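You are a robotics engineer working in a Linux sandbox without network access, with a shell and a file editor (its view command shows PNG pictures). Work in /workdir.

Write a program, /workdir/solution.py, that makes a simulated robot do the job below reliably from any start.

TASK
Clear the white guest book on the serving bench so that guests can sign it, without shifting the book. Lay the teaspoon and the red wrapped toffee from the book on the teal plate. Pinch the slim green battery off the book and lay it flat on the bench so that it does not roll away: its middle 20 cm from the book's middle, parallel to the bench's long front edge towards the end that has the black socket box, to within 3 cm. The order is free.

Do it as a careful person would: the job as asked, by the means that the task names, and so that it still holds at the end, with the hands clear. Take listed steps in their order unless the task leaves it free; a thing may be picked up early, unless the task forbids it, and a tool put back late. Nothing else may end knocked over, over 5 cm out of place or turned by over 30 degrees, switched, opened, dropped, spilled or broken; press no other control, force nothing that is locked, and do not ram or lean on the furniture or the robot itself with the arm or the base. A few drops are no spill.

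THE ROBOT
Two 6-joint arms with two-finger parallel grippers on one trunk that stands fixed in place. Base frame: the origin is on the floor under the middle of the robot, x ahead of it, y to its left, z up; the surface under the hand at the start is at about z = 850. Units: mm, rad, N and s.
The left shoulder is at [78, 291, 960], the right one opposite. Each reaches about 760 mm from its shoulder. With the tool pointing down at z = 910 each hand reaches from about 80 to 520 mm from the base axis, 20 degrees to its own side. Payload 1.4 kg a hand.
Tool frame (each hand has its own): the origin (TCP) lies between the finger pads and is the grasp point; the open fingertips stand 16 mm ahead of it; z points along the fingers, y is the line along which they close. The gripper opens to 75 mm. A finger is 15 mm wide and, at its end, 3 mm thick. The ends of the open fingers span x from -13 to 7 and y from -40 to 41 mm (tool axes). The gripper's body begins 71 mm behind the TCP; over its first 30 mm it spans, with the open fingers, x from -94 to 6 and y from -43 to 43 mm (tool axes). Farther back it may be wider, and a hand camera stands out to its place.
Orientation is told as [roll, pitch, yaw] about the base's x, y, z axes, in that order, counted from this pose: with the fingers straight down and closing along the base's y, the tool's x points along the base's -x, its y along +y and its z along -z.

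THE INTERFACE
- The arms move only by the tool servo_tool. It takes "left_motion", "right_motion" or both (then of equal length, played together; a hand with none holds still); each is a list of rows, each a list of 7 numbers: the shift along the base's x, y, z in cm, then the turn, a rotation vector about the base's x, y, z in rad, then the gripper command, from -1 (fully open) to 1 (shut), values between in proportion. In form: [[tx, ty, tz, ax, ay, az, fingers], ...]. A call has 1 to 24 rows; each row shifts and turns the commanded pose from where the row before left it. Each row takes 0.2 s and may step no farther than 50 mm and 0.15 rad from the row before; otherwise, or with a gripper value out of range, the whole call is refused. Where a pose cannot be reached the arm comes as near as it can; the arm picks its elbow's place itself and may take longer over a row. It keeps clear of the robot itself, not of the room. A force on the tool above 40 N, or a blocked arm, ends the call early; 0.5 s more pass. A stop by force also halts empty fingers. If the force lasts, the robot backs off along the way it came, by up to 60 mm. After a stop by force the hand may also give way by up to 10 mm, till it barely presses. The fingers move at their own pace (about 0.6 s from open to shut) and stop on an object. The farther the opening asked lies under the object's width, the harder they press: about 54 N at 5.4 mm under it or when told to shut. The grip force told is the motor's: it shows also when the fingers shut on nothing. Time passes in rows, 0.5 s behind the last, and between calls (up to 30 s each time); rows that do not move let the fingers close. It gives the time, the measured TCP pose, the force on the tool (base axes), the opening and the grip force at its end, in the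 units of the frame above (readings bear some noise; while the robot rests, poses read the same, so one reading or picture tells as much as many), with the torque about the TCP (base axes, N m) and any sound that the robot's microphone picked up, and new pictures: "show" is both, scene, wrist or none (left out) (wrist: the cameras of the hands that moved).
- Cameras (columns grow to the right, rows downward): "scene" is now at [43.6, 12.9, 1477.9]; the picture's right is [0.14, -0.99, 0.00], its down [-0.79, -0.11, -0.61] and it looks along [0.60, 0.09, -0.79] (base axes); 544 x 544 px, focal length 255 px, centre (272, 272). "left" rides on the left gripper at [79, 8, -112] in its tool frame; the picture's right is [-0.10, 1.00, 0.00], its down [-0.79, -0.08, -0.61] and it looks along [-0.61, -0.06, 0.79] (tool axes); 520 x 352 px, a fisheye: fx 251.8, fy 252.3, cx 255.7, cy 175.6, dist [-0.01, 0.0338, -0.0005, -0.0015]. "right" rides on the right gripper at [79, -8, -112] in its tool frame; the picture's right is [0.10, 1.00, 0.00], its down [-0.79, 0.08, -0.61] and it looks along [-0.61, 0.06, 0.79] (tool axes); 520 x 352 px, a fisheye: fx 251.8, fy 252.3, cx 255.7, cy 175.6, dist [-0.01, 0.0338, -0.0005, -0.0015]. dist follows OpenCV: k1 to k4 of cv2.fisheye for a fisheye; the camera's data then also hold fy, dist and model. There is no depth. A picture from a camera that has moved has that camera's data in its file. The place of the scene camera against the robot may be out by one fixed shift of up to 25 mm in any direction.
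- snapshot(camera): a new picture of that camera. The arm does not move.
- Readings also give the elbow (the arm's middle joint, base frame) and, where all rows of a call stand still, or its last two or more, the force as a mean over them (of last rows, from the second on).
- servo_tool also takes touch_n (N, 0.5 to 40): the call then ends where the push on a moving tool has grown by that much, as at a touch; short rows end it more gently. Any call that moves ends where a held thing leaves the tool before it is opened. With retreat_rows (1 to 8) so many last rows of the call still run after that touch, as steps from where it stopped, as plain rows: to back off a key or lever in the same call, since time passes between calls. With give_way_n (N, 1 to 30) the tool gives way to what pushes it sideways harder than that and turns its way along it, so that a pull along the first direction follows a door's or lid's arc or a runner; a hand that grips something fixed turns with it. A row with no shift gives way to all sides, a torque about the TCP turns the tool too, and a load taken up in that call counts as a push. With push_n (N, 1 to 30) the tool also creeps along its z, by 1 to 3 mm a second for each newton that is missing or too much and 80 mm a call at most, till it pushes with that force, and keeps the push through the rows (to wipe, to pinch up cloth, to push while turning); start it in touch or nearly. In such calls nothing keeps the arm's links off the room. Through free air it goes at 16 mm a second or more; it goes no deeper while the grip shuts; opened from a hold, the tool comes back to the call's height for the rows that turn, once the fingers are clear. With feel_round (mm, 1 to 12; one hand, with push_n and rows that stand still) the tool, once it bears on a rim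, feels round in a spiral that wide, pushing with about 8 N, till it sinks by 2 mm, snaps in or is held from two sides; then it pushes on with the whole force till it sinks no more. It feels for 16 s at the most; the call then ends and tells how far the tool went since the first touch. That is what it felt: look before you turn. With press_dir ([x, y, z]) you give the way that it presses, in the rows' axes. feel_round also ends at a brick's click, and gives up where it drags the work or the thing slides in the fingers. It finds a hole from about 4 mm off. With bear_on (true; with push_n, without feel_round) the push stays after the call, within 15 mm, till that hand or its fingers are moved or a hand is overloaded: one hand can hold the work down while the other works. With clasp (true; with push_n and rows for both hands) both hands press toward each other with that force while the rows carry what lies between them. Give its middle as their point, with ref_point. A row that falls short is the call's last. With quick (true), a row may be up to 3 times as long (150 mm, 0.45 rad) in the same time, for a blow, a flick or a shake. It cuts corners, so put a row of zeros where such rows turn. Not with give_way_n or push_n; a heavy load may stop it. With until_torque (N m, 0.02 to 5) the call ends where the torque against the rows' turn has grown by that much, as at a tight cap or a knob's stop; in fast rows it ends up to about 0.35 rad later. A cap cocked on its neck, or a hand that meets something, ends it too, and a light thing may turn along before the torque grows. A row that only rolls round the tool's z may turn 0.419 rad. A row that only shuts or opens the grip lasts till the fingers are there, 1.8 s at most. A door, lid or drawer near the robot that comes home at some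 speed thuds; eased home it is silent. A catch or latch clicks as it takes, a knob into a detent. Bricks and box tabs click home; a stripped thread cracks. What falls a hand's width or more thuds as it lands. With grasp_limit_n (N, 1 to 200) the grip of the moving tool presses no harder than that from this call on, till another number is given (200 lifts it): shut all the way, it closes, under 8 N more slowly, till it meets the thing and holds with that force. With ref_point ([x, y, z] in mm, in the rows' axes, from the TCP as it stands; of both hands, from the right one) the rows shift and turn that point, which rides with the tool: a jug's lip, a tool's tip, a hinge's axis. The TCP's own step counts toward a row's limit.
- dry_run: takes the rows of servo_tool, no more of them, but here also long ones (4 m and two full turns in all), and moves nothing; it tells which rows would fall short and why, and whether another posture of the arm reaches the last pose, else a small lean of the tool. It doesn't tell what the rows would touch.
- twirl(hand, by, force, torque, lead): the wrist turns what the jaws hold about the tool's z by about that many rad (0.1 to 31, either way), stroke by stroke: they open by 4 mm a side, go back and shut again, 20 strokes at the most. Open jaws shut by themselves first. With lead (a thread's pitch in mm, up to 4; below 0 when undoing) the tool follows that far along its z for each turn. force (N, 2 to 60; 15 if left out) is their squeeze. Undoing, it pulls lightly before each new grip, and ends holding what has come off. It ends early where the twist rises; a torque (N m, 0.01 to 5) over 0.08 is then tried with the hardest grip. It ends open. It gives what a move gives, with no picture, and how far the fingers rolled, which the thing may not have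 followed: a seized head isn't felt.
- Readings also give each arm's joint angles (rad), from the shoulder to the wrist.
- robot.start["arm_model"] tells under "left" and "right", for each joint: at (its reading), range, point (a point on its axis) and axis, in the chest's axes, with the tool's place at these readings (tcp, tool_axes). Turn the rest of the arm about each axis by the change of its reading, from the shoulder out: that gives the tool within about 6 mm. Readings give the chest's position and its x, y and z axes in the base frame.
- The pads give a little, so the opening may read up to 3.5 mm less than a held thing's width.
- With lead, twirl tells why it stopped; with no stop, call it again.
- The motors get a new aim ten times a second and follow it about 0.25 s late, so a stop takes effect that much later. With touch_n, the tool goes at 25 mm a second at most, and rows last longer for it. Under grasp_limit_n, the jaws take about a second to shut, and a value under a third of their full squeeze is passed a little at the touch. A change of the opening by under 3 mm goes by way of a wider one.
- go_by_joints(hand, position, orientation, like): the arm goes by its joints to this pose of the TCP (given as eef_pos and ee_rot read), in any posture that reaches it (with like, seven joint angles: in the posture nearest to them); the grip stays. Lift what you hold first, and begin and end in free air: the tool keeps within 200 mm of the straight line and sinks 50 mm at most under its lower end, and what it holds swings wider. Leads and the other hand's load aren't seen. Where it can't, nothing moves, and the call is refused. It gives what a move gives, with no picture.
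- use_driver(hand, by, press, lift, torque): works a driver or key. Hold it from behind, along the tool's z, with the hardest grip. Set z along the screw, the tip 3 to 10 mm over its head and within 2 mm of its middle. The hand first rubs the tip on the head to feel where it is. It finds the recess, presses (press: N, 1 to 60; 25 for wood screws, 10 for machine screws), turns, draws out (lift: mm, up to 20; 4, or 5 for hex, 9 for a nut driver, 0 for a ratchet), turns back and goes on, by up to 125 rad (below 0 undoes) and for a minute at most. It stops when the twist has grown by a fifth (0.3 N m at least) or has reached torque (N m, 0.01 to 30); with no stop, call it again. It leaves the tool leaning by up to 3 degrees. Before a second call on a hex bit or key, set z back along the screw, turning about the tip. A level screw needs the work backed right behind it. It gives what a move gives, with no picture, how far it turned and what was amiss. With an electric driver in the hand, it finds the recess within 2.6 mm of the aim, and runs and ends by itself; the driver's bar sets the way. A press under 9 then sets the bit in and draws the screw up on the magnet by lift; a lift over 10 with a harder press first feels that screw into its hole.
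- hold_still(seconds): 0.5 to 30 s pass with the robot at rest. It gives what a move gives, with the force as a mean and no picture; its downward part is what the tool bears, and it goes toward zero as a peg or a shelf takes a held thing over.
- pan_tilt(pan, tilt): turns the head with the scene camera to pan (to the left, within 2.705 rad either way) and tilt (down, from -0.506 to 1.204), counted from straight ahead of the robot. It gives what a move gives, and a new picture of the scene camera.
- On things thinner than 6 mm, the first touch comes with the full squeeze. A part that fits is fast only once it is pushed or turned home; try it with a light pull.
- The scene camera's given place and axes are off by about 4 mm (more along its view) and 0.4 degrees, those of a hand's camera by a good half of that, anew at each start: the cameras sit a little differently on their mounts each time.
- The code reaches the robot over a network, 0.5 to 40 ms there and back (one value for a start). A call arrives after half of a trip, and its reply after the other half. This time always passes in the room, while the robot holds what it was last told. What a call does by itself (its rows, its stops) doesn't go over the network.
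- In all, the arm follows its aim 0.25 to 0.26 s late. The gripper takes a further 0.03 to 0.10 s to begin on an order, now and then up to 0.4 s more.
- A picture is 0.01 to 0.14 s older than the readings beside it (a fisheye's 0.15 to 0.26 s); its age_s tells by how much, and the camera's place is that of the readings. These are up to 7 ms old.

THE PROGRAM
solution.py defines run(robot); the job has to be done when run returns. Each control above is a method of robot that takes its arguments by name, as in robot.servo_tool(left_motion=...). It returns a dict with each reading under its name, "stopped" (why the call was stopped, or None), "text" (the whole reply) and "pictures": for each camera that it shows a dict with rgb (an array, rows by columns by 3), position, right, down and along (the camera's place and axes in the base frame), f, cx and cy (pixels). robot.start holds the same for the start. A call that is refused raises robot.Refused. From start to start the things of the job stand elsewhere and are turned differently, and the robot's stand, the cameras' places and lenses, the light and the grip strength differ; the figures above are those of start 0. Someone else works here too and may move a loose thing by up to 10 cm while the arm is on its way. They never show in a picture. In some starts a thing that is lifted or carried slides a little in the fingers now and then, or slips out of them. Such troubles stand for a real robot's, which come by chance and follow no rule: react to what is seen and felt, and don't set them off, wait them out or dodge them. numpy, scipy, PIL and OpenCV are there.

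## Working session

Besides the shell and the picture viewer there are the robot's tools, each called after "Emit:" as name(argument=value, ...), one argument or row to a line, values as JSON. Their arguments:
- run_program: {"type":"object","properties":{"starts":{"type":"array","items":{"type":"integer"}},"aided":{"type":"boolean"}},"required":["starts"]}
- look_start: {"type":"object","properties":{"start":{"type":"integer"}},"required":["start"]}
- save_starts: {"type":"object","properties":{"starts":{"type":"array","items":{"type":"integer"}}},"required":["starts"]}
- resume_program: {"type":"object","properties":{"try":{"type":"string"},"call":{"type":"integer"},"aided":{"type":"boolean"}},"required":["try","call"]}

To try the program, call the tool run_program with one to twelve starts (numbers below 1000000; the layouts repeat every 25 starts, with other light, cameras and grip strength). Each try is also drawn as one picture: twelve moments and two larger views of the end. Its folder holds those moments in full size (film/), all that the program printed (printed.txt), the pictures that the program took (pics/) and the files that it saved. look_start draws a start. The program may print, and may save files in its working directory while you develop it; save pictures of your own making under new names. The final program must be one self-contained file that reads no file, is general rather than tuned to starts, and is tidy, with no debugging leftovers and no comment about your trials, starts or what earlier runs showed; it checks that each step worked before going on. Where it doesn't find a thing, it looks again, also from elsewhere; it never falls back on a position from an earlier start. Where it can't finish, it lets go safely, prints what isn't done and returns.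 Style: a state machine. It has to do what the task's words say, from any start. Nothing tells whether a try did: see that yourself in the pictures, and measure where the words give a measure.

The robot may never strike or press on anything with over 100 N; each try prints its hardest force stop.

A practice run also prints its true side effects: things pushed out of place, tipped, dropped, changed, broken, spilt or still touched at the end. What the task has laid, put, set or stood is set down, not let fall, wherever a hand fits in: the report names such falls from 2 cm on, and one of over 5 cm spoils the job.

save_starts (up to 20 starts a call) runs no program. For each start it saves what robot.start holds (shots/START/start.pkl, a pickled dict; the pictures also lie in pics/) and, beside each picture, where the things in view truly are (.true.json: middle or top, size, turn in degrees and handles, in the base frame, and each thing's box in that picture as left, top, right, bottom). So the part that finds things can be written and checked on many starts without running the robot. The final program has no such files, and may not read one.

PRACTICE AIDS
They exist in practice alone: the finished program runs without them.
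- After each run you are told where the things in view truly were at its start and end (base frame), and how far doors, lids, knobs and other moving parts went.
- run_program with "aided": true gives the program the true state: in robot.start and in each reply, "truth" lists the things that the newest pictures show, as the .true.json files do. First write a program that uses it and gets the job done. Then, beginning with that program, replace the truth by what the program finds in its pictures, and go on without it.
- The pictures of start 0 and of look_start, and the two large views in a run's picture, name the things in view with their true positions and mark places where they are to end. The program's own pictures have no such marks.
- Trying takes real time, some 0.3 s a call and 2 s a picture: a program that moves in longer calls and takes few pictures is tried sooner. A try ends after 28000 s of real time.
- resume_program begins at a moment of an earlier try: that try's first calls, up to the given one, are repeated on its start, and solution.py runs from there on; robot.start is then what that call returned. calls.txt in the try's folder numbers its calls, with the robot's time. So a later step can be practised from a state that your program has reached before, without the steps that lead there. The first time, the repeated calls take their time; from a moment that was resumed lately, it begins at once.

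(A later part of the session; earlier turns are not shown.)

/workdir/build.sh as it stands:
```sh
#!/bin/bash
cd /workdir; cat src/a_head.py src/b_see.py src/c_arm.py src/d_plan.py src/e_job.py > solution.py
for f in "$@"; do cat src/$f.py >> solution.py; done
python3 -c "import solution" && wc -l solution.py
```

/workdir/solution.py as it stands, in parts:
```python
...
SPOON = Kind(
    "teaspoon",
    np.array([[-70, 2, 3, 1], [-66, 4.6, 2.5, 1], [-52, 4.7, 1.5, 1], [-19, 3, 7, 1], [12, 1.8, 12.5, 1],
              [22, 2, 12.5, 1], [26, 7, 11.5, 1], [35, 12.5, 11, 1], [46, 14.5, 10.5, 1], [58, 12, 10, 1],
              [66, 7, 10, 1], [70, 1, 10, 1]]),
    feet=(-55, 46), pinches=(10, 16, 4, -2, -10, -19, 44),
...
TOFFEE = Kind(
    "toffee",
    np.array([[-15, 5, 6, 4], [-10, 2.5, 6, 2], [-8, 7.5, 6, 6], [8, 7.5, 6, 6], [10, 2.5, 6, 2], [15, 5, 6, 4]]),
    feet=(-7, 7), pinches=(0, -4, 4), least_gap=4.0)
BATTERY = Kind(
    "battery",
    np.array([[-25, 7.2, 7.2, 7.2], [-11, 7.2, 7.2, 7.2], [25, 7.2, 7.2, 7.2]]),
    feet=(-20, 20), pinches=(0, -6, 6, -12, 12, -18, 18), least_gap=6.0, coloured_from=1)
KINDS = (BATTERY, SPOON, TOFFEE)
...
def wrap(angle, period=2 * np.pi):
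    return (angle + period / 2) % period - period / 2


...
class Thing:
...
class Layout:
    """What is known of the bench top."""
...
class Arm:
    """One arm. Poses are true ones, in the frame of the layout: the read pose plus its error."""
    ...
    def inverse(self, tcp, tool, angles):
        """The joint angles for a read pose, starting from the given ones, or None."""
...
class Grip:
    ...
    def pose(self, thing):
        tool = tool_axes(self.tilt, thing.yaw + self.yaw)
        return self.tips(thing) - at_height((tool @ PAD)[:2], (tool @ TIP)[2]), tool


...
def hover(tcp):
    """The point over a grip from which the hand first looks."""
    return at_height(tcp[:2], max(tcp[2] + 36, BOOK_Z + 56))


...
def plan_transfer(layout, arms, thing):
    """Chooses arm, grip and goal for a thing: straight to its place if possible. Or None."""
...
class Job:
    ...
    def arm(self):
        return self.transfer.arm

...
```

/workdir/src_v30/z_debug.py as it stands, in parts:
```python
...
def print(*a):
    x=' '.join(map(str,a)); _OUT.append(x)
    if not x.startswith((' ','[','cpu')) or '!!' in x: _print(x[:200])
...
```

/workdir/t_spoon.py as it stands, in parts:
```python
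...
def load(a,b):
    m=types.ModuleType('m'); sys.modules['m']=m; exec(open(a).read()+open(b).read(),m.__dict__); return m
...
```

```bash
cd /workdir && cat src/b_see.py
```

```text
# ---------------------------------------------------------------- seeing

class View:
    """A picture whose camera pose can be corrected by a shift and a turn about a pivot."""

    def __init__(self, picture, pivot=None):
        self.picture = picture
        self.rgb = picture["rgb"].astype(np.float32)
        self.read_origin = np.array(picture["position"], float)
        self.read_axes = np.array([picture[k] for k in ("right", "down", "along")], float).T
        self.pivot = self.read_origin.copy() if pivot is None else pivot
        self.clear = np.ones(self.rgb.shape[:2], np.float32)
        self.correct(np.zeros(6))

    def correct(self, error):
        turn = rotation(error[3:6])
        self.origin = self.pivot + error[:3] + turn @ (self.read_origin - self.pivot)
        self.axes = turn @ self.read_axes

    def pixels(self, in_camera):
        pic = self.picture
        x, y, z = np.moveaxis(in_camera, -1, 0)
        if pic.get("model") == "fisheye":
            radius = np.hypot(x, y) + 1e-9
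            angle = np.minimum(np.arctan2(radius, z), 1.5)
            scale = angle * np.polyval([*pic["dist"][::-1], 1], angle ** 2) / radius
        else:
            scale = 1 / np.maximum(z, 1e-3)
        return np.stack([pic["cx"] - 0.5 + pic["f"] * scale * x,
                         pic["cy"] - 0.5 + pic.get("fy", pic["f"]) * scale * y], -1)

    def project(self, points):
        return self.pixels((points - self.origin) @ self.axes)


class HandView(View):
    """A hand camera's picture, with the gripper masked out."""

    def __init__(self, picture, tcp, tool, gap, mount, mount_axes):
        super().__init__(picture, tcp)
        self.gap, self.mount, self.mount_axes = gap, mount, mount_axes
        self.read_origin, self.read_axes = tcp + tool @ mount, tool @ mount_axes
        self.correct(np.zeros(6))
        rows, columns = np.indices(self.clear.shape)
        hidden = np.hypot(columns - picture["cx"], rows - picture["cy"]) > 1.04 * picture["f"]
        hidden = (hidden | (rows > picture["cy"] + 0.25 * picture["f"])).astype(np.uint8)
        for side in (-1, 1):
            fill_sections(hidden, self.tool_pixels(self.finger(side)))
        self.clear = 1 - cv2.dilate(hidden, np.ones((9, 9), np.uint8)).astype(np.float32)

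    def tool_pixels(self, points, shift=0):
        return self.pixels((points - self.mount - shift) @ self.mount_axes)

    def finger(self, side):
        return np.array([[[x, side * (self.gap / 2 + y), z] for x in (far, near) for y in (0, thick)]
                         for z, far, near, thick in FINGER])

    def fitted_mount(self):
        """Where the camera truly sits on the hand, told by the fingertips' outlines, or None."""
        points, tangents, insides = [], [], []
        for side in (-1, 1):
            (far, _, inner, outer), (_, _, _, outer_back) = self.finger(side)[:2]
            for first, last, parts in ((inner, far, np.linspace(0.15, 0.4, 3)),
                                       (outer, outer_back, np.linspace(0.1, 0.7, 8)),
                                       (inner, outer, [0.4, 0.5, 0.6])):
                points += [first + part * (last - first) for part in parts]
                tangents += [(last - first) / distance(last, first)] * len(parts)
                insides += [(inner + outer_back) / 2] * len(parts)
        points, tangents, insides = map(np.array, (points, tangents, insides))
        darkness, shift = -np.log(self.rgb.mean(2) + 60), np.zeros(3)
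        for reach in (6, 3, 2):
            pixels = self.tool_pixels(points, shift)
            outward = image_normals(self.tool_pixels(points + tangents, shift) - pixels,
                                    pixels - self.tool_pixels(insides, shift))
            found, drop = find_edges([(darkness, pixels)], outward, reach)

            def misses(shift):
                return ((self.tool_pixels(points, shift) - found) * outward).sum(1)

            shift = least_squares(lambda shift: np.r_[softened(misses(shift)[drop > 0.2] / (reach / 5)),
                                                      shift / 2], shift).x
        agrees = (drop > 0.2) & (np.abs(misses(shift)) < 1)
        return self.mount + shift if agrees.reshape(2, -1).mean(1).min() > 0.8 else None


def image_normals(tangents, outward):
    normals = tangents[:, ::-1] * [1, -1] / (distance(tangents, 0)[:, None] + 1e-9)
    return normals * np.sign((normals * outward).sum(1))[:, None]


def find_edges(layers, outward, reach):
    """Where images drop most along each normal, and by how much; 0 where they are hidden.

    Each layer is an image and the pixels of an edge expected in it; all are matched together.
    Returns the pixels of the first layer's edge.
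    """
    steps, pixels = np.arange(-reach - 1.5, reach + 1.51, 0.25), layers[0][1]
    profile = sum(map_coordinates(image, (starts[:, None] + steps[:, None] * outward[:, None]).T[::-1],
                                  order=1, cval=np.nan).T for image, starts in layers)
    drop = np.nan_to_num(profile[:, :-12] - profile[:, 12:])
    near_peak = np.abs(np.arange(drop.shape[1]) - drop.argmax(1)[:, None]) <= 6
    weight = np.maximum(drop - 0.7 * drop.max(1, keepdims=True), 0) * near_peak + 1e-9
    found = pixels + ((weight @ steps[6:-6]) / weight.sum(1))[:, None] * outward
    return found, drop.max(1) * np.isfinite(profile[:, np.abs(steps) <= 3.5]).all(1)


def softened(misses):
    """Residuals in which outliers count little."""
    return np.sign(misses) * np.sqrt(np.log1p(misses ** 2))


def fill_sections(image, sections, value=1):
    """Draws the body spanned by each pair of neighbouring sections, given in pixels."""
    fixed = np.round(np.clip(sections, -4000, 4000) * 16).astype(np.int32)
    for first, second in zip(fixed, fixed[1:]):
        cv2.fillConvexPoly(image, cv2.convexHull(np.vstack([first, second])), value, cv2.LINE_8, 4)


def whiteness(rgb):
    red, green, blue = np.moveaxis(rgb + 5, -1, 0)
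    return ramp(blue / red, 0.68, 0.85) * ramp(green / red, 1.4, 1.25) * ramp(np.minimum(red, green), 55, 90)


def tealness(rgb):
    red, green, blue = np.moveaxis(rgb + 5, -1, 0)
    return ramp(np.minimum(green, blue) / red, 1.25, 1.5) * ramp(green, 35, 60)


class TopView:
    """A picture redrawn as seen from straight above, on a level plane."""

    def __init__(self, view, middle, half_size, z, step):
        self.view, self.z, self.step = view, z, step
        self.corner = np.subtract(middle, half_size)
        counts = (2 * np.broadcast_to(half_size, 2) / step).astype(int) + 1
        self.xy = self.corner + step * np.stack(np.meshgrid(*map(np.arange, counts)), -1)
        pixels = view.project(at_height(self.xy, z)).astype(np.float32)
        self.rgb = cv2.remap(view.rgb, pixels, None, cv2.INTER_LINEAR)
        self.clear = (cv2.remap(view.clear, pixels, None, cv2.INTER_LINEAR) > 0.99).astype(np.float32)

    def cells(self, points):
        """Where points of any height show in the top."""
        rays = points - self.view.origin
        hits = self.view.origin + rays * (self.z - self.view.origin[2]) / np.minimum(rays[..., 2:], -1)
        return (hits[..., :2] - self.corner) / self.step

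    def hits(self, z):
        """Where the ray through each cell meets another level."""
        origin = self.view.origin
        return origin[:2] + (self.xy - origin[:2]) * (z - origin[2]) / (self.z - origin[2])

    def likeness(self, kind, layout):
        """From 0 to 1, how far each cell stands out from its ground in a thing's colour."""
        red, green, blue = np.moveaxis(self.rgb, -1, 0)
        other = np.maximum(red, blue)
        if kind is TOFFEE:
            return self.standing_out((red - green) / (red + green + 10), 0.55)
        if kind is BATTERY:
            return self.standing_out((green - other) / (green + other + 10), 0.2)
        return self.metal(layout)

    def metal(self, layout):
        """Metal mirrors the room: it is dark on the book, dark or grey on the plate, cold on the wood."""
        red, green, blue = np.moveaxis(self.rgb, -1, 0)
        matt = cv2.morphologyEx(green, cv2.MORPH_OPEN, np.ones((int(7 / self.step) | 1,) * 2, np.uint8))
        ground = -self.ground(-matt)
        dark = np.clip((ground - green) / (0.7 * ground + 10), 0, 1)
        warmth = (red - green) / (red + green + 10)
        teal = self.ground(warmth)
        grey = ramp(teal, -0.15, -0.25) * np.clip((teal - warmth) / (0.75 * teal - 1e-3), 0, 1)
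        off_top, off_foot = (outside_book(self.hits(z), layout.book, layout.book_yaw) for z in (BOOK_Z, BENCH_Z))
        off_rim = distance(self.hits(PLATE_RIM_Z), layout.plate) - PLATE_RADIUS
        blur = 1.6 * distance(at_height(self.xy, self.z), self.view.origin) / self.view.picture["f"]
        on_wood = np.min([off_top, off_foot, off_rim], axis=0) > blur
        coldness = (blue + 8) / (red + 8)
        wood = on_wood & (self.clear > 0) & (coldness < 0.7)
        cold = on_wood * ramp(coldness / (np.median(coldness[wood]) if wood.any() else 0.5), 1.2, 1.7)
        metal = np.where(on_wood, self.standing_out(cold, 1), np.maximum(dark, grey))
        metal[(off_top > blur / 2) & (off_foot < 0)] *= 0.4
        coloured = np.maximum(ramp(warmth, 0.1, 0.5) * self.likeness(TOFFEE, layout), self.likeness(BATTERY, layout))
        return metal * ramp(coloured, 0.6, 0.35)

    def ground(self, feature):
        size = int(42 / self.step) | 1
        kernel = np.ones((size, size), np.uint8)
        smooth = cv2.blur(feature, (3, 3))
        lowest = cv2.erode(np.where(self.clear > 0, smooth, np.float32(1e3)), kernel)
        return np.minimum(cv2.dilate(np.where(lowest < 1e3, lowest, np.float32(-255)), kernel), 1)

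    def standing_out(self, feature, pure):
        ground = self.ground(feature)
        return np.clip((feature - ground) / np.maximum(pure - ground, 0.6 * pure), 0, 1)

    def search(self, likeness, outline, yaws, rim, allowed=None):
        """The best place and yaw for a flat shape, filled and with an empty rim round it."""
        reach = int((np.abs(outline).max() * 1.3 + rim) / self.step)
        evidence = (likeness - 0.3) * self.clear
        rim_kernel = cv2.getStructuringElement(cv2.MORPH_ELLIPSE, (2 * int(rim / self.step) + 1,) * 2)
        best = (-np.inf, None, None)
        for yaw in yaws:
            shape = np.zeros((2 * reach + 1,) * 2, np.uint8)
            fill_sections(shape, outline @ turn2(yaw).T / self.step + reach)
            around = cv2.dilate(shape, rim_kernel) - shape
            stamp = (shape / shape.sum() - around / around.sum()).astype(np.float32)
            score = cv2.filter2D(evidence, -1, stamp, borderType=cv2.BORDER_CONSTANT)
            if allowed is not None:
                score[~allowed] = -1
            _, peak, _, (column, row) = cv2.minMaxLoc(score)
            if peak > best[0]:
                best = (peak, self.xy[row, column].copy(), yaw)
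        return best


BOOK_OUTLINE = np.array([[[-1, -1], [-1, 1]], [[1, -1], [1, 1]]]) * BOOK_SIZE / 2
CIRCLE = heading(np.linspace(0, 2 * np.pi, 72, endpoint=False)).T
PLATE_OUTLINE = PLATE_RADIUS * CIRCLE.reshape(2, -1, 2)


def landmark_edges(book, book_yaw, plate):
    """Points on the top edges of book and plate, their outward normals, and the edges' depths."""
    normals = np.repeat([[1, 0], [0, 1], [-1, 0], [0, -1]], 24, axis=0)
    spread = np.tile(np.linspace(-0.92, 0.92, 24), 4)[:, None]
    points = book + ((normals + spread * normals[:, ::-1]) * BOOK_SIZE / 2) @ turn2(book_yaw).T
    return (np.vstack([at_height(points, BOOK_Z), at_height(plate + PLATE_RADIUS * CIRCLE, PLATE_RIM_Z)]),
            at_height(np.vstack([normals @ turn2(book_yaw).T, CIRCLE]), 0),
            np.repeat([BOOK_Z - BENCH_Z, 0], [len(points), len(CIRCLE)]))


@dataclass
class Fit:
    """What align found, and on how many points of each outline the picture agrees."""
    state: np.ndarray
    on_book: int
    on_plate: int
    off_book: int           # points of the book's outline that are in view but don't agree

    def support(self):
        return self.on_book + self.on_plate

    def sound(self):
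        return self.support() >= 30 and self.off_book <= 5 + self.on_book / 4


def rough_align(view, guess, spread):
    """Like align, but by the white of the book and the teal of the plate: coarser, from farther off."""
    angles = np.mgrid[-1:1:0.035, -0.75:0.3:0.035].reshape(2, -1).T + 1e-3
    off_axis = distance(angles, 0)[:, None]
    rays = np.c_[angles * np.sin(off_axis) / off_axis, np.cos(off_axis)]
    pixels = view.pixels(rays).astype(np.float32)[None]
    shown = cv2.remap(view.clear, pixels, None, cv2.INTER_NEAREST)[0] > 0
    colours = cv2.remap(cv2.blur(view.rgb, (5, 5)), pixels, None, cv2.INTER_LINEAR)[0][shown]
    seen = np.r_[whiteness(colours), tealness(colours)]

    def residuals(change, blur):
        state = guess + change * spread
        view.correct(state)
        ways = rays[shown] @ view.axes.T
        ranges = np.outer([BENCH_Z, BOOK_Z, PLATE_RIM_Z] - view.origin[2], 1 / np.minimum(ways[:, 2], -0.05))
        hits = view.origin[:2] + ranges[..., None] * ways[:, :2]
        outside = np.array([outside_book(hits[:2], state[6:8], state[8]).min(0),
                            distance(hits[2], state[9:]) - PLATE_RADIUS])
        blurs = blur * np.maximum(ranges[1], 50) ** 1.5 / 150 ** 0.5
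        return np.r_[0.5 - 0.5 * np.tanh(outside / blurs).ravel() - seen, 0.7 * change]

    change = np.zeros(len(guess))
    for blur in (0.08, 0.03):
        change = least_squares(residuals, change, args=(blur,), max_nfev=15).x
    return guess + change * spread


def align(view, guess, spread, start):
    """Fits the outlines of book and plate to a picture, beginning at start.

    The unknowns are the camera's error (6), the book's place and yaw (3) and the plate's
    place (2), each held to its guess within its spread.
    """
    red, green, blue = np.where(view.clear > 0, np.moveaxis(view.rgb, -1, 0), np.nan)
    blueness = blue - red

    def edges(state):
        view.correct(state)
        return landmark_edges(state[6:8], state[8], state[9:])

    state = start
    for reach in (14, 8, 4, 3) if isinstance(view, HandView) else (5, 3):
        points, normals, depths = edges(state)
        pixels = view.project(points)
        outward = image_normals(view.project(points + np.cross(UP, normals)) - pixels,
                                view.project(points + normals) - pixels)
        side_shown = ((view.project(points - np.outer(depths, UP)) - pixels) * outward).sum(1)
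        feet = pixels + np.maximum(side_shown, 0)[:, None] * outward
        found, drop = find_edges([(green, pixels), (blueness, feet)], outward, reach)
        good = drop > 18

        def misses(change):
            points = edges(guess + change * spread)[0]
            return ((view.project(points) - found) * outward).sum(1)

        def residuals(change):
            return np.r_[softened(misses(change)[good] / max(0.6, reach / 6)), 0.7 * change]

        change = least_squares(residuals, (state - guess) / spread, max_nfev=25).x
        state = guess + change * spread
    agrees = good & (np.abs(misses(change)) < 1.3)
    on_book, on_plate = agrees[:-len(CIRCLE)].sum(), agrees[-len(CIRCLE):].sum()
    return Fit(state, on_book, on_plate, np.count_nonzero(drop[:-len(CIRCLE)]) - on_book)


def locate_hand(view, layout, error, closely):
    """Fits a hand's error and the plate's place to its picture; closely if the error is about known."""
    shift, turn = (4, 0.02) if closely else (12, 0.055)
    guess = np.r_[error, layout.book, layout.book_yaw, layout.plate]
    spread = np.array([shift] * 3 + [turn] * 3 + [0.01, 0.01, 1e-4, 6, 6])
    fit = align(view, guess, spread, rough_align(view, guess, spread))
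    if fit.on_plate < 25:
        view.correct(fit.state)
        top = TopView(view, layout.plate, 240, PLATE_RIM_Z, 2.5)
        score, plate, _ = top.search(tealness(top.rgb), PLATE_OUTLINE, [0], 15,
                                     distance(top.xy, layout.plate) < 130)
        if score > 0.45:
            guess[9:] = plate
            fit = max(fit, align(view, guess, spread, np.r_[fit.state[:9], plate]), key=Fit.support)
    return locate_hand(view, layout, error, False) if closely and not fit.sound() else fit


def body_sections(thing):
    along, wide, middle, high = thing.kind.stations.T
    ring = CIRCLE[::6] * np.c_[wide, high][:, None] + np.c_[0 * middle, middle][:, None]
    across, height = np.moveaxis(ring, -1, 0)
    return at_height(thing.point(along)[:, None] + np.multiply.outer(across, heading(thing.yaw + np.pi / 2)),
                     thing.ground(along)[:, None] + height)


def fit_thing(view, layout, guess):
    """Moves a thing's model until it covers its image. Returns it with a score from 0 to 1."""
    kind = guess.kind
    length = kind.stations[-1, 0]
    top = TopView(view, guess.xy, length + 45, guess.z + 6, 0.5 if isinstance(view, HandView) else 1.0)
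    likeness = top.likeness(kind, layout)
    evidence = (likeness - 0.42) * top.clear

    def placed(offset):
        return replace(guess, xy=guess.xy + turn2(guess.yaw) @ offset[:2], yaw=guess.yaw + offset[2] / length)

    def covered(thing):
        mask, sections = np.zeros(evidence.shape, np.uint8), top.cells(body_sections(thing))
        fill_sections(mask, sections[kind.coloured_from:])
        if kind is BATTERY:     # its bare near end hides some of the green
            cap_is_near = (view.origin[:2] - thing.xy) @ heading(thing.yaw) < 0
            fill_sections(mask, sections[[0, 1] if cap_is_near else [2, 2]], 0)
        return mask

    def merit(offset, image):
        mask = covered(placed(offset))
        return cv2.mean(image, mask)[0] * cv2.countNonZero(mask)

    offset, moves = np.zeros(3), np.vstack([np.eye(3), [[0, 0.6, 0.6], [0, 0.6, -0.6]]])
    for stride in (4, 2, 1, 0.5, 0.25):
        image = cv2.GaussianBlur(evidence, (0, 0), max(stride, 0.5) / top.step)
        best = merit(offset, image)
        for _ in range(6):
            trials = offset + stride * np.vstack([moves, -moves])
            merits = [merit(trial, image) for trial in trials]
            if max(merits) <= best:
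                break
            best, offset = max(merits), trials[np.argmax(merits)]
    thing = placed(offset)
    mask = covered(thing)
    around = cv2.dilate(mask, np.ones((2 * int(7 / top.step) + 1,) * 2, np.uint8)) - mask
    shown, shown_around = mask * top.clear > 0, around * top.clear > 0
    if shown.sum() < 0.4 * mask.sum() + 1 or not shown_around.any():
        return thing, 0.0
    if kind is BATTERY and not isinstance(view, HandView):
        thing = point_cap_backward(top, thing)
    return thing, likeness[shown].mean() - likeness[shown_around].mean()


def point_cap_backward(top, battery):
    """The green part alone doesn't tell at which end the silver cap is: looks at both."""
    cap_end, green_start, green_end = BATTERY.stations[:, 0]
    flipped = replace(battery, xy=battery.point(green_start + green_end), yaw=battery.yaw + np.pi)

    def contrast(thing):
        cap, left = thing.point(np.linspace(cap_end + 1, green_start - 4, 8)), heading(thing.yaw + np.pi / 2)
        lines = np.array([at_height(cap + aside * left, thing.z + height)
                          for aside, height in ((-14, 6), (14, 6), (-4, 9), (0, 10), (4, 9))])
        colours = cv2.remap(top.rgb, top.cells(lines).astype(np.float32), None, cv2.INTER_LINEAR)
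        return distance(colours[:2, None], colours[2:]).min(0).mean()

    return max((battery, flipped), key=contrast)


def find_thing(view, layout, kind, middle, half_size):
    """Looks for a thing on the bench top within a window. Returns the best match and its score."""
    top = TopView(view, middle, half_size, BOOK_Z + 4, 2.0)
    along, wide = kind.stations[kind.coloured_from:, :2].T
    outline = np.stack([np.c_[along, -wide], np.c_[along, wide]], 1)
    yaws = np.linspace(0, 2 * np.pi, 60, endpoint=False) if kind is SPOON else np.arange(12) * np.pi / 12
    lies_on = np.maximum(whiteness(top.rgb), tealness(top.rgb))
    lies_on = np.maximum(lies_on, (top.rgb[..., 0] > top.rgb[..., 2] + 15) & (top.rgb[..., 1] > 45))
    shown = cv2.blur(top.clear, (25, 25))
    allowed = (cv2.blur(lies_on * top.clear, (25, 25)) > 0.55 * shown) & (layout.behind_edge(top.xy) > 0)
    if kind is SPOON:       # other things on the bench are grey too
        allowed &= np.minimum(outside_book(top.xy, layout.book, layout.book_yaw),
                              distance(top.xy, layout.plate) - PLATE_RADIUS) < 130
    score, xy, yaw = top.search(top.likeness(kind, layout), outline, yaws, 8, allowed)
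    if score < 0.08:
        return None, 0.0
    if kind is not SPOON and kind in layout.things:
        known = layout.things[kind]
        if abs(wrap(yaw - known.yaw)) > np.pi / 2:
            xy, yaw = xy + (along[0] + along[-1]) * heading(yaw), yaw + np.pi
    return settle_thing(view, layout, layout.laid(kind, xy, yaw))


def settle_thing(view, layout, guess):
    """Fits a thing, and again as long as its new place gives it another height."""
    for _ in range(3):
        thing, score = fit_thing(view, layout, guess)
        guess = layout.laid(thing.kind, thing.xy, thing.yaw)
        if abs(guess.z - thing.z) < 1:
            break
    return thing, score


def follow_thing(view, layout, known):
    """Finds a thing again, or None. The farther from its known place, the clearer the match must be."""
    kind, matches = known.kind, [settle_thing(view, layout, known)]
    if matches[0][1] < CLEAR_SCORE:
        matches.append(find_thing(view, layout, kind, known.xy, 130 + kind.stations[-1, 0]))
    for thing, score in sorted(matches, key=itemgetter(1), reverse=True):
        if thing and score > np.interp(distance(thing.xy, known.xy), [8, 40], [kind.least_score, CLEAR_SCORE]):
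            return thing
    return None


def find_front_edge(view, layout):
    """The bench's front edge is the long, straight step from dark to bright before the book."""
    depths, spread = np.arange(-330.0, -BOOK_SIZE[0] / 2 - 8), np.linspace(-330, 330, 67)
    grid = np.stack(np.meshgrid(depths, spread, indexing="ij"), -1)
    best = (15, None, None)
    for yaw in np.radians(np.arange(-30, 30.1, 0.5)):
        pixels = view.project(at_height(layout.book + grid @ turn2(yaw).T, BENCH_Z)).astype(np.float32)
        strip = cv2.remap(view.rgb, pixels, None, cv2.INTER_LINEAR)[..., 1]
        rise = np.minimum(strip[6:] - strip[:-6], 90).mean(1)
        if rise.max() > best[0]:
            best = (rise.max(), yaw, layout.book @ heading(yaw) + depths[rise.argmax() + 3])
    return best[1:]


def map_bench(picture):
    """Finds book, plate, front edge and things in a head picture. Returns a Layout or None."""
    view = View(picture)
    top = TopView(view, (520, 0), (300, 600), BOOK_Z, 3.0)
    book_score, book, yaw = top.search(whiteness(top.rgb), BOOK_OUTLINE, np.radians(np.arange(-90, 90, 5)), 15)
    plate_score, plate, _ = top.search(tealness(top.rgb), PLATE_OUTLINE, [0], 15)
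    if min(book_score, plate_score) < 0.4:
        return None
    spread = np.array([0.01, 0.01, 12, 0.004, 0.004, 0.0001, 20, 20, 0.2, 20, 20])
    guess = np.r_[np.zeros(6), book, yaw, plate]
    fit = align(view, guess, spread, guess)
    if fit.on_book < 55 or fit.on_plate < 40:
        return None
    layout = Layout(fit.state[6:8], fit.state[8], fit.state[9:])
    layout.edge_yaw, layout.edge_offset = find_front_edge(view, layout)
    if layout.edge_yaw is None:
        return None
    middle = layout.book + (130 - layout.behind_edge(layout.book)) * heading(layout.edge_yaw)
    for kind in KINDS:
        thing, score = find_thing(view, layout, kind, middle, (210, 470))
        if score > kind.least_score:
            layout.things[kind] = thing
    return layout
```

```bash
cd /workdir && cat src/z_debug.py src/x_wobble.py; ls runs | tail -30; cat t_plan2.py | head -60
```

```text
# ======== development only ========
import pickle as _pk, time as _time
_LOG=[]; _EV=[]; _OUT=[]; _print=print
def print(*a):
    x=' '.join(map(str,a)); _OUT.append(x)
    if not x.startswith((' ','[','cpu')) or '!!' in x: _print(x[:200])
_N={'teaspoon':'teaspoon','toffee':'wrapped toffee','battery':'aa battery'}
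def _f(a,n=1): return np.round(np.asarray(a,float),n).tolist()
class _Spy:
    def __init__(s,r): s._r=r; s.start=r.start; s.Refused=r.Refused; s.truth={}; s.t=0; s.n=0; s._see(r.start)
    def _see(s,rep):
        s.t=rep['t']
        s.truth.update({t['name']:t for t in rep.get('truth',[])})
    def __getattr__(s,name):
        def call(**kw):
            rep=getattr(s._r,name)(**kw); s.n+=1; s._see(rep); _LOG.append((name,kw,rep))
            if rep.get('stopped') or 'sound' in rep['text']: print('   !!',s.t,[l for l in rep['text'].split('\n') if not l.startswith(('left_','right_','chest','head','t:'))])
            return rep
        return call
def _wrap(cls,name,after):
    f=getattr(cls,name)
    def g(self,*a,**k):
        out=f(self,*a,**k); after(self,out,*a,**k); return out
    setattr(cls,name,g)
def _things(job):
    L=job.layout;T=job.robot.truth;out=[]
    d=L.book-T['guest book']['centre'][:2] if 'guest book' in T else np.zeros(2)
    for k,t in sorted(L.things.items(),key=lambda i:i[0] is not job.kind):
        x=f"{k.name[:3]} {_f(t.xy-d)} {np.degrees(wrap(t.yaw)):.1f} z{t.z:.0f} s{getattr(t,'score',0):.2f}"
        if _N[k.name] in T: u=T[_N[k.name]]; x+=f" (true {_f(u['centre'],0)} {u['yaw']:.0f} tilt {u['tilt']})"
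        out.append(x)
    return ' | '.join(out)
for _s in State:
    if _s is not State.END:
        def _mk(name,f):
            def g(self):
                print(f'[{self.robot.t:.1f} #{self.robot.n}] {name}'); return f(self)
            return g
        setattr(Job,_s.name.lower(),_mk(_s.name,getattr(Job,_s.name.lower())))
_al=align; _FITS=[]
def align(view,guess,spread,start):
    out=_al(view,guess,spread,start); _FITS.append((out,guess,spread)); return out
def _look(j,view,arm):
    out,guess,spread=max(_FITS,key=lambda f:f[0].support()); L=j.layout; s=np.r_[arm.error,L.book,L.book_yaw,L.plate]
    _EV.append(dict(n=len(_LOG),state=s,guess=guess,spread=spread,origin=view.origin,axes=view.axes,things={k.name:(t.xy,t.yaw,t.z) for k,t in L.things.items()},edge=(L.edge_yaw,L.edge_offset)))
    print('    look',len(_LOG),_f(s[:3]),_f(np.degrees(s[3:6])),'plate',_f(s[9:]-s[6:8]),int(out.on_book),int(out.on_plate),'off',int(out.off_book),'' if out.sound() else 'UNSOUND',[int(f[0].support()) for f in _FITS] if len(_FITS)>1 else ''); _FITS.clear()
_wrap(Job,'look',_look)
_wrap(Job,'survey',lambda j,o:_FITS.clear())
_ft=fit_thing
def fit_thing(view,*a,**k):
    t,s=_ft(view,*a,**k); t.score=s; return t,s
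_wrap(Job,'sight',lambda j,o,**k: print('    sight',_things(j),'mount',_f([m-j.arm.mount for m in j.arm.fitted_mounts[-1:]]),len(j.arm.fitted_mounts)))
_wrap(Job,'survey',lambda j,o: j.layout and print('    survey book',_f(j.layout.book),'edge',_f(np.degrees(j.layout.edge_yaw)),_f(j.layout.book[0]-j.layout.edge_offset),_things(j),'goal miss',_f(j.layout.things[BATTERY].xy-j.layout.battery_goal()) if BATTERY in j.layout.things else None))
def _tr(j,o):
    t=j.transfer
    if t and o is not State.FINISH: print('    plan',j.kind.name,t.arm.side,'along',t.grip.along,'aside',t.grip.aside,'yaw',_f(np.degrees(wrap(t.grip.yaw))),'open',_f(t.grip.opening),'clear',_f(t.grip.clearance),'tilt',_f(np.degrees([t.grip.tilt,t.goal_tilt])),'goal',_f(t.goal.xy),_f(np.degrees(wrap(t.goal.yaw))),'cost',_f(t.cost))
_wrap(Job,'choose',_tr);_wrap(Job,'approach',_tr)
_wrap(Arm,'move',lambda a,o,p,R,*x: print('      move',_f(p,0),'err',_f(a.tcp-p),_f(np.degrees(rotation_vector(a.tool@R.T))),'elbow',_f(a.angles[2],2)))
_wrap(Arm,'shift',lambda a,o,d,*x: print('        shift',_f(d),_f(a.tcp)))
_wrap(Arm,'creep',lambda a,o,p: print('      creep',o,'err',_f(a.tcp-p)))
_wrap(Arm,'set_fingers',lambda a,o,*x,**k: print('      fingers',_f(x[0]),'gap',a.gap,a.reading('grasp_force'),_f(a.tcp)))
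_wrap(Arm,'touch_down',lambda a,o,z: print('      touch',o,'z-expected',_f(a.tcp-z),_f([r[2][a.side+'_eef_pos'][2]+a.error[2]-z[2] for r in _LOG[-9:] if a.side+'_eef_pos' in r[2]])))
def run(robot):
    t0=_time.process_time(); job=Job(_Spy(robot))
    try: job.run()
    finally:
        print('cpu',round(_time.process_time()-t0,1)); _pk.dump(dict(start=robot.start,log=_LOG,ev=_EV),open('log.pkl','wb'))
        open('trace.txt','w').write('\n'.join(_OUT)+'\n')


def run(robot):
  job=Job(robot); job.survey(); L=job.layout
  follow=Arm.follow; play=Arm.play
  for arm,dy,step in ((job.arms[0],70,[-30,173,0]),(job.arms[1],-40,[0,-150,0])):
    tool=tool_axes(np.radians(37),0); y0=L.book[1]+dy; z=945.
    arm.opening=26; arm.move(np.array([470,y0,z+20]),tool); job.look(arm); job.look(arm)
    x=440.
    while arm.inverse(*arm.as_read(np.array([x+1,y0,z]),tool),arm.angles)[2]>0.5: x+=1
    A=np.array([x,y0,z]); arm.move(A,tool); job.look(arm); B=A+step; err=arm.error.copy(); out=[]
    for k in (3,5,7,9,11,13,16):
            arm.error=err.copy(); arm.move(A-[0,0,28],tool); arm.view(); arm.rise_to(z,5); z1=arm.tcp[2]
            if arm.tcp[2]<z-4: arm.move(at_height(arm.inward(arm.tcp,15),z),arm.tool,5)
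            z2=arm.tcp[2]; n=[]
            Arm.follow=lambda s,p:(n.append(len(p)-1),follow(s,p[:k+1])); Arm.play=lambda s,st,**o:play(s,st,show='wrist')
            arm.move(B,tool,13)
            Arm.follow,Arm.play=follow,play
            v=HandView(arm.reply['pictures'][arm.side],*arm.read_pose,arm.gap,np.median(arm.fitted_mounts,axis=0) if arm.fitted_mounts else arm.mount,arm.mount_axes)
            f=locate_hand(v,L,err,False); p=arm.read_pose[0]+f.state[:3]
            out.append(f"{k}/{n[0]} y{p[1]-y0:.0f} z{p[2]-z:+.0f}({z1-z:+.0f},{z2-z:+.0f}){'' if f.sound() else '?'}")
            arm.view()
    print(arm.side,'; '.join(out))
    arm.park()
029_start42
029_start43
029_start44
029_start45
029_start46
029_start47
029_start48
029_start49
029_start50
029_start51
030_start52
030_start53
030_start54
030_start55
030_start56
030_start57
030_start58
030_start59
030_start60
030_start61
030_start62
030_start63
031_start59
032_start59
033_start59
034_start59
035_start59
036_start47
036_start56
036_start59
import json,pickle,time,sys
from solution import *
class R: pass
for i in map(int,sys.argv[2:]):
    r=R(); r.start=pickle.load(open(f'shots/{i}/start.pkl','rb'))
    T={t['name']:t for c in ('scene','left','right') for t in json.load(open(f'shots/{i}/pics/000_{c}.true.json'))['things']}
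    xy=lambda n: np.array(T[n]['centre'][:2])
    L=Layout(xy('guest book'),0,xy('side plate')); L.edge_yaw=0; L.edge_offset=T['serving bench left end']['top'][0]-140
    k=dict(s=SPOON,t=TOFFEE)[sys.argv[1]]; print(i,L.plate-L.book)
    for d in np.arange(95,L.plate[1]-L.book[1]-40,5):
        p=L.book+[(L.plate[0]-L.book[0])*(d-70)/(L.plate[1]-L.book[1]-70),d]
        t=L.laid(k,p,0.); L.things={k:t}; t0=time.time(); g=grips(L,t)
        print(f'  out {d-102.5:.0f} r {distance(p,L.plate):.0f} z {t.z:.0f} sl {t.slope:.2f}',[(round(c),x.along,round(np.degrees(x.yaw)),round(x.opening),round(x.clearance,1)) for c,x in g[:2]],f'{time.time()-t0:.1f}s')
```

```bash
cd /workdir && ./build.sh && cat t_plan.py && ls shots | wc -l && grep -v -e shift runs/030_start59/trace.txt | cut -c1-170 | sed -n 1,75p
```

```text
1371 solution.py
import json,pickle,time
from solution import *
class R: pass
for i in range(25):
    r=R(); r.start=pickle.load(open(f'shots/{i}/start.pkl','rb'))
    T={t['name']:t for c in ('scene','left','right') for t in json.load(open(f'shots/{i}/pics/000_{c}.true.json'))['things']}
    xy=lambda n: np.array(T[n]['centre'][:2])
    L=Layout(xy('guest book'),0,xy('side plate')); L.edge_yaw=0; L.edge_offset=T['serving bench left end']['top'][0]-140
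    for k,n in((SPOON,'teaspoon'),(TOFFEE,'wrapped toffee'),(BATTERY,'aa battery')): L.things[k]=Thing(k,xy(n),0,861.)
    arms=[Arm(r,s) for s in('left','right')]; out=[]
    for k in KINDS:
        t0=time.time(); t=plan_transfer(L,arms,L.things[k])
        if not t: out.append('NONE'); continue
        out.append(f"{t.arm.side[0]} a{t.grip.along} y{np.degrees(wrap(t.grip.yaw)):.0f} t{np.degrees(t.grip.tilt):.0f}/{np.degrees(t.goal_tilt):.0f} g{(t.goal.xy-(L.battery_goal() if k is BATTERY else L.plate)).round()} {np.degrees(t.goal.yaw):.0f} c{t.cost:.0f} {time.time()-t0:.1f}s"); L.things[k]=t.goal
    print(i,' | '.join(out))
40
[0.0 #0] SURVEY
      move [398.0, 300.0, 936.0] err [-0.6, 0.0, -0.5] [0.0, 0.2, -0.0] elbow 1.47
      move [328.0, 300.0, 971.0] err [-0.2, -0.5, 0.1] [-0.0, -0.2, -0.2] elbow 1.7
      move [290.0, 450.0, 1010.0] err [1.2, 0.0, 0.9] [0.4, -0.4, 0.2] elbow 1.69
      move [290.0, -450.0, 1010.0] err [0.9, 0.6, -1.0] [-0.1, 0.3, -0.1] elbow 1.69
    survey book [564.9, -60.7] edge 0.5 136.6 tea [556.5, 14.8] 0.2 z861 s0.00 (true [556.0, 15.0, 868.0] 0 tilt 0) | bat [553.1, -112.7] -0.7 z861 s0.00 (true [556.0, -1
[8.8 #5] CHOOSE
    plan battery right along 0 aside 0 yaw 0.0 open 36.4 clear 4.0 tilt [25.0, 25.0] goal [566.7, -260.7] -0.7 cost 2.5
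[8.8 #5] APPROACH
      move [502.0, -139.0, 954.0] err [-1.5, -1.6, 0.1] [0.0, 0.3, -0.1] elbow 1.23
      move [558.0, -118.0, 919.0] err [0.7, 1.2, 0.3] [-0.2, 0.0, -0.0] elbow 0.82
    look 8 [8.9, -5.6, 2.9] [-1.1, -0.7, 0.8] plate [-37.7, 244.0] 67 23 off 1  
    sight bat [554.6, -115.0] -0.7 z861 s0.67 (true [556.0, -115.0, 868.0] 0 tilt 0) | tea [553.9, 14.4] 0.4 z861 s0.50 (true [556.0, 15.0, 868.0] 0 tilt 0) | tof [556.1,
    plan battery right along 0 aside 0 yaw 0.0 open 36.4 clear 4.0 tilt [25.0, 25.0] goal [566.7, -260.7] -0.7 cost 2.5
[17.3 #8] STRADDLE
      move [559.0, -121.0, 905.0] err [-0.9, -0.2, -2.9] [-0.1, 0.3, -0.1] elbow 0.97
    look 10 [9.2, -6.1, 1.9] [-1.2, -0.6, 0.6] plate [-37.2, 244.3] 73 22 off 2  
    sight bat [554.3, -114.8] -0.3 z861 s0.63 (true [556.0, -115.0, 868.0] 0 tilt 0) | tea [554.9, 14.7] 1.0 z861 s0.46 (true [556.0, 15.0, 868.0] 0 tilt 0) | tof [555.6,
      creep True err [-0.5, -0.3, -0.6]
    look 16 [9.2, -6.1, 2.1] [-1.2, -0.5, 0.6] plate [-37.2, 244.3] 69 20 off 4  
    sight bat [554.3, -114.5] -1.9 z861 s0.53 (true [556.0, -115.0, 868.0] 0 tilt 0) | tea [554.9, 14.7] 0.8 z861 s0.49 (true [556.0, 15.0, 868.0] 0 tilt 0) | tof [555.6,
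[27.9 #16] PINCH
      fingers 0.0 gap 13.2 23.5 [558.3, -119.5, 882.4]
[32.7 #17] CARRY
      move [558.0, -120.0, 896.0] err [0.6, 0.0, 0.4] [0.1, 0.1, -0.0] elbow 1.0
      move [562.0, -261.0, 896.0] err [-0.6, -0.5, -2.6] [-0.2, 0.1, -0.1] elbow 1.28
    look 20 [10.0, -3.1, 2.0] [-1.1, -0.6, 0.9] plate [-37.2, 244.3] 51 0 off 6  
[37.4 #20] SET_DOWN
      move [562.0, -261.0, 888.0] err [-1.2, -0.4, -2.1] [-0.2, 0.1, 0.2] elbow 1.31
      touch True z-expected [2.9, -0.1, -1.0] [3.9, 3.8, 3.4, 1.1, 0.5, -1.2, -1.6, -1.5, -1.0]
[49.0 #35] RELEASE
      move [563.0, -260.0, 900.0] err [-0.4, 0.1, 1.0] [-0.0, 0.4, -0.1] elbow 1.28
[53.8 #38] SURVEY
      move [562.0, -260.0, 936.0] err [-0.3, -0.4, 0.3] [0.0, -0.2, 0.1] elbow 1.16
      move [492.0, -266.0, 971.0] err [-0.8, 0.5, 0.7] [-0.0, -0.1, 0.1] elbow 1.48
      move [290.0, -450.0, 1010.0] err [-0.3, -0.2, 3.4] [-0.0, -0.2, 0.4] elbow 1.71
    survey book [564.9, -60.6] edge 0.5 136.6 bat [557.5, -256.1] 0.1 z850 s0.00 (true [562.0, -257.0, 857.0] -1 tilt 13) | tea [556.5, 14.8] 0.1 z861 s0.00 (true [556.0,
[60.5 #42] CHOOSE
    plan teaspoon left along 10 aside 0 yaw 0.0 open 25.8 clear 5.5 tilt [37.0, 37.0] goal [534.9, 182.4] 0.1 cost 8.9
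[60.5 #42] APPROACH
      move [518.0, 39.0, 955.0] err [-1.3, 0.9, -0.8] [-0.2, 0.7, -0.1] elbow 1.13
      move [570.0, 9.0, 920.0] err [0.7, -0.6, 5.7] [-0.5, -0.5, 0.0] elbow 0.64
    look 45 [3.3, -12.3, 10.6] [-4.3, -2.6, -1.9] plate [-36.9, 243.9] 59 26 off 2  
    sight tea [553.7, 15.2] -0.0 z861 s0.68 (true [556.0, 15.0, 868.0] 0 tilt 0) | bat [557.5, -256.1] 0.1 z850 s0.00 (true [562.0, -257.0, 857.0] -1 tilt 13) | tof [556.
    plan teaspoon left along 10 aside 0 yaw 0.0 open 25.8 clear 5.5 tilt [37.0, 37.0] goal [534.1, 183.3] -0.0 cost 8.9
[69.6 #45] STRADDLE
      move [567.0, 10.0, 906.0] err [0.0, -1.2, -2.4] [0.3, 0.1, -0.0] elbow 0.62
    look 47 [2.9, -10.3, 7.4] [-4.6, -2.4, -1.4] plate [-37.9, 243.7] 61 32 off 3  
    sight tea [553.0, 15.5] 0.2 z861 s0.61 (true [556.0, 15.0, 868.0] 0 tilt 0) | bat [557.5, -256.1] 0.1 z850 s0.00 (true [562.0, -257.0, 857.0] -1 tilt 13) | tof [555.6
      creep True err [0.3, 0.7, -0.1]
    look 52 [4.6, -11.1, 8.1] [-4.6, -2.4, -1.4] plate [-36.7, 244.3] 61 31 off 3  
    sight tea [554.0, 15.7] 1.1 z861 s0.56 (true [556.0, 15.0, 868.0] 0 tilt 0) | bat [557.5, -256.1] 0.1 z850 s0.00 (true [562.0, -257.0, 857.0] -1 tilt 13) | tof [555.9
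[77.8 #52] PINCH
    look 54 [4.3, -11.6, 8.3] [-4.6, -2.4, -1.5] plate [-36.5, 244.5] 61 31 off 2  
    sight tea [554.3, 15.4] 0.7 z861 s0.53 (true [556.0, 15.0, 868.0] 0 tilt 0) | bat [557.5, -256.1] 0.1 z850 s0.00 (true [562.0, -257.0, 857.0] -1 tilt 13) | tof [555.6
      fingers 0.0 gap 4.7 25.5 [567.9, 9.7, 882.0]
[84.3 #55] CARRY
      move [568.0, 10.0, 908.0] err [0.3, 0.2, -8.1] [0.4, 0.6, 0.1] elbow 0.55
      move [538.0, 183.0, 908.0] err [-1.5, 0.8, -2.5] [-0.1, 0.5, 0.1] elbow 1.57
    look 58 [4.9, -12.7, 12.0] [-3.4, -4.3, -1.5] plate [-39.5, 300.2] 55 39 off 0  
      move [535.0, 239.0, 905.0] err [-1.4, 0.6, -0.8] [0.2, 0.3, -0.1] elbow 1.64
    look 60 [6.2, -11.7, 12.7] [-2.7, -4.8, -1.6] plate [-37.6, 299.3] 47 49 off 0  
[93.1 #60] SET_DOWN
      move [537.0, 238.0, 894.0] err [-1.1, 0.3, -0.0] [0.1, 0.4, -0.1] elbow 1.64
      touch True z-expected [2.0, 0.2, -1.3] [5.9, 4.5, 2.8, 0.7, 0.4, -0.6, -1.1, -1.4, -1.3]
[102.5 #72] RELEASE
      move [537.0, 238.0, 900.0] err [0.5, -0.6, 0.1] [-0.1, 0.0, -0.1] elbow 1.62
[107.4 #75] SURVEY
      move [538.0, 237.0, 936.0] err [-0.2, 0.2, -0.9] [0.0, 0.2, 0.1] elbow 1.52
      move [468.0, 246.0, 971.0] err [0.7, 0.6, 0.7] [-0.1, -0.3, -0.2] elbow 1.76
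      move [290.0, 450.0, 1010.0] err [-0.0, 0.7, -0.3] [-0.0, 0.3, -0.0] elbow 1.7
    survey book [564.6, -60.1] edge 0.0 136.0 tea [526.5, 242.9] -0.7 z856 s0.00 (true [527.0, 247.0, 863.0] -1 tilt 5) | bat [557.8, -256.1] 0.5 z850 s0.00 (true [562.0,
[114.1 #79] CHOOSE
    plan toffee left along 0 aside 0 yaw -180.0 open 37.0 clear 3.3 tilt [47.0, 37.0] goal [527.5, 194.6] -178.6 cost 14.7
[114.1 #79] APPROACH
```

```bash
cd /workdir && cat > t_elbow.py <<'EOF'
import json,pickle,time,sys
import solution as S
from solution import *
class R: pass
for i in range(25):
    r=R(); r.start=pickle.load(open(f'shots/{i}/start.pkl','rb'))
    T={t['name']:t for c in ('scene','left','right') for t in json.load(open(f'shots/{i}/pics/000_{c}.true.json'))['things']}
    xy=lambda n: np.array(T[n]['centre'][:2])
    L=Layout(xy('guest book'),0,xy('side plate')); L.edge_yaw=0; L.edge_offset=T['serving bench left end']['top'][0]-140
    for k,n in((SPOON,'teaspoon'),(TOFFEE,'wrapped toffee'),(BATTERY,'aa battery')): L.things[k]=Thing(k,xy(n),0,861.)
    arms=[Arm(r,s) for s in('left','right')]; out=[]
    for k in KINDS:
        t=plan_transfer(L,arms,L.things[k])
        if not t: out.append('NONE'); continue
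        tcp,tool=t.grip.pose(L.things[k]); e=lambda p,R:t.arm.inverse(p,R,t.arm.model_angles)[2]
        g=replace(t.grip,tilt=t.goal_tilt).pose(t.goal)
        out.append(f"{t.arm.side[0]} a{t.grip.along:3} y{np.degrees(wrap(t.grip.yaw)):4.0f} t{np.degrees(t.grip.tilt):.0f}/{np.degrees(t.goal_tilt):.0f} e{e(hover(tcp),tool):.2f}/{e(tcp,tool):.2f} g{e(hover(g[0]),g[1]):.2f} c{t.cost:3.0f}"); L.things[k]=t.goal
    print(f'{i:2}',' | '.join(out))
EOF
python3 t_elbow.py
```

```text
 0 r a  0 y   0 t29/29 e0.65/0.84 g1.37 c  5 | l a 10 y   0 t25/25 e1.21/1.32 g1.38 c  3 | l a  0 y   0 t25/25 e1.11/1.23 g1.47 c  3
 1 r a  0 y   0 t25/25 e0.93/1.07 g1.22 c  2 | l a 10 y   0 t37/37 e0.71/0.88 g1.49 c  9 | l a  0 y   0 t44/37 e0.71/0.87 g1.49 c 12
 2 r a  0 y   0 t25/25 e0.96/1.10 g1.35 c  3 | l a 10 y   0 t25/25 e0.64/0.85 g1.63 c  4 | l a  0 y   0 t29/29 e0.52/0.76 g1.74 c  6
 3 r a  0 y   0 t29/29 e0.68/0.86 g1.36 c  5 | l a 10 y   0 t25/25 e1.13/1.25 g1.68 c  3 | l a  0 y   0 t25/25 e1.01/1.14 g1.75 c  3
 4 r a  0 y   0 t25/25 e1.11/1.23 g1.34 c  2 | l a 10 y   0 t37/37 e0.78/0.93 g1.79 c  9 | l a  0 y   0 t41/37 e0.55/0.76 g1.78 c 11
 5 r a  0 y   0 t29/29 e0.67/0.86 g1.10 c  4 | l a 10 y   0 t41/41 e0.74/0.90 g1.62 c 10 | l a  0 y   0 t44/37 e0.52/0.73 g1.51 c 12
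 6 r a  0 y   0 t41/41 e0.79/0.93 g1.40 c 10 | l a 10 y   0 t29/29 e0.80/0.96 g1.43 c  4 | l a  0 y   0 t29/29 e0.60/0.81 g1.51 c  5
 7 r a  0 y   0 t25/25 e0.89/1.04 g1.32 c  3 | l a 10 y   0 t25/25 e0.71/0.89 g1.62 c  3 | l a  0 y   0 t29/29 e0.63/0.83 g1.75 c  6
 8 r a  0 y   0 t25/25 e1.41/1.51 g1.66 c  3 | l a 10 y   0 t25/25 e0.97/1.11 g1.60 c  4 | l a  0 y   0 t25/25 e0.62/0.83 g1.60 c  4
 9 r a  0 y   0 t25/25 e0.89/1.04 g1.22 c  2 | l a 10 y   0 t33/33 e0.53/0.76 g1.52 c  7 | l a  0 y   0 t41/37 e0.66/0.83 g1.62 c 11
10 r a  0 y   0 t25/25 e1.13/1.25 g1.58 c  3 | l a 10 y   0 t25/25 e1.33/1.44 g1.82 c  3 | l a  0 y   0 t25/25 e1.19/1.30 g1.86 c  4
11 r a  0 y   0 t25/25 e0.74/0.92 g1.28 c  3 | l a 10 y   0 t25/25 e0.81/0.97 g1.61 c  3 | l a  0 y   0 t29/29 e0.78/0.94 g1.74 c  5
12 r a  0 y   0 t25/25 e1.18/1.30 g1.62 c  3 | l a 10 y   0 t25/25 e1.38/1.49 g1.94 c  3 | l a  0 y   0 t25/25 e1.24/1.35 g1.98 c  4
13 r a  0 y   0 t33/33 e0.79/0.94 g1.35 c  6 | l a 10 y   0 t25/25 e0.67/0.86 g1.19 c  3 | l a  0 y   0 t29/29 e0.69/0.88 g1.39 c  5
14 r a  0 y   0 t25/25 e1.01/1.14 g1.39 c  3 | l a 10 y   0 t25/25 e0.75/0.93 g1.61 c  4 | l a  0 y   0 t29/29 e0.66/0.85 g1.75 c  6
15 r a  0 y   0 t33/33 e0.75/0.92 g1.40 c  7 | l a 10 y   0 t25/25 e1.07/1.19 g1.39 c  3 | l a  0 y   0 t25/25 e0.95/1.08 g1.47 c  3
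16 r a  0 y   0 t25/25 e1.22/1.33 g1.67 c  3 | l a 10 y   0 t25/25 e1.46/1.56 g1.83 c  3 | l a  0 y   0 t25/25 e1.32/1.43 g1.86 c  3
17 r a  0 y   0 t25/25 e0.57/0.80 g1.12 c  3 | l a 10 y   0 t33/33 e0.75/0.92 g1.39 c  7 | l a  0 y   0 t37/37 e0.67/0.85 g1.54 c  9
18 r a  0 y   0 t25/25 e1.25/1.36 g1.59 c  3 | l a 10 y   0 t25/25 e1.12/1.24 g1.61 c  3 | l a  0 y   0 t25/25 e0.89/1.04 g1.62 c  4
19 r a  0 y   0 t25/25 e0.89/1.04 g1.40 c  3 | l a 10 y   0 t25/25 e1.10/1.22 g1.35 c  3 | l a  0 y   0 t25/25 e0.93/1.07 g1.39 c  3
20 r a  0 y   0 t29/29 e0.79/0.95 g1.14 c  4 | l a 10 y   0 t41/41 e0.67/0.84 g1.67 c 11 | l a  0 y   0 t47/37 e0.64/0.80 g1.57 c 14
21 r a  0 y   0 t33/33 e0.80/0.95 g1.33 c  6 | l a 10 y   0 t29/29 e0.78/0.94 g1.29 c  5 | l a  0 y   0 t33/33 e0.78/0.94 g1.48 c  7
22 r a  0 y   0 t25/25 e0.96/1.10 g1.23 c  2 | l a 10 y   0 t37/37 e0.65/0.83 g1.62 c  9 | l a  0 y   0 t44/37 e0.64/0.81 g1.62 c 13
23 r a  0 y   0 t25/25 e1.62/1.72 g1.81 c  3 | l a 10 y   0 t25/25 e0.98/1.12 g1.92 c  5 | l a  0 y   0 t25/25 e0.57/0.80 g1.91 c  5
24 r a  0 y   0 t25/25 e1.42/1.53 g1.71 c  3 | l a 10 y   0 t25/25 e1.12/1.24 g1.57 c  4 | l a  0 y   0 t25/25 e0.87/1.02 g1.57 c  4
```

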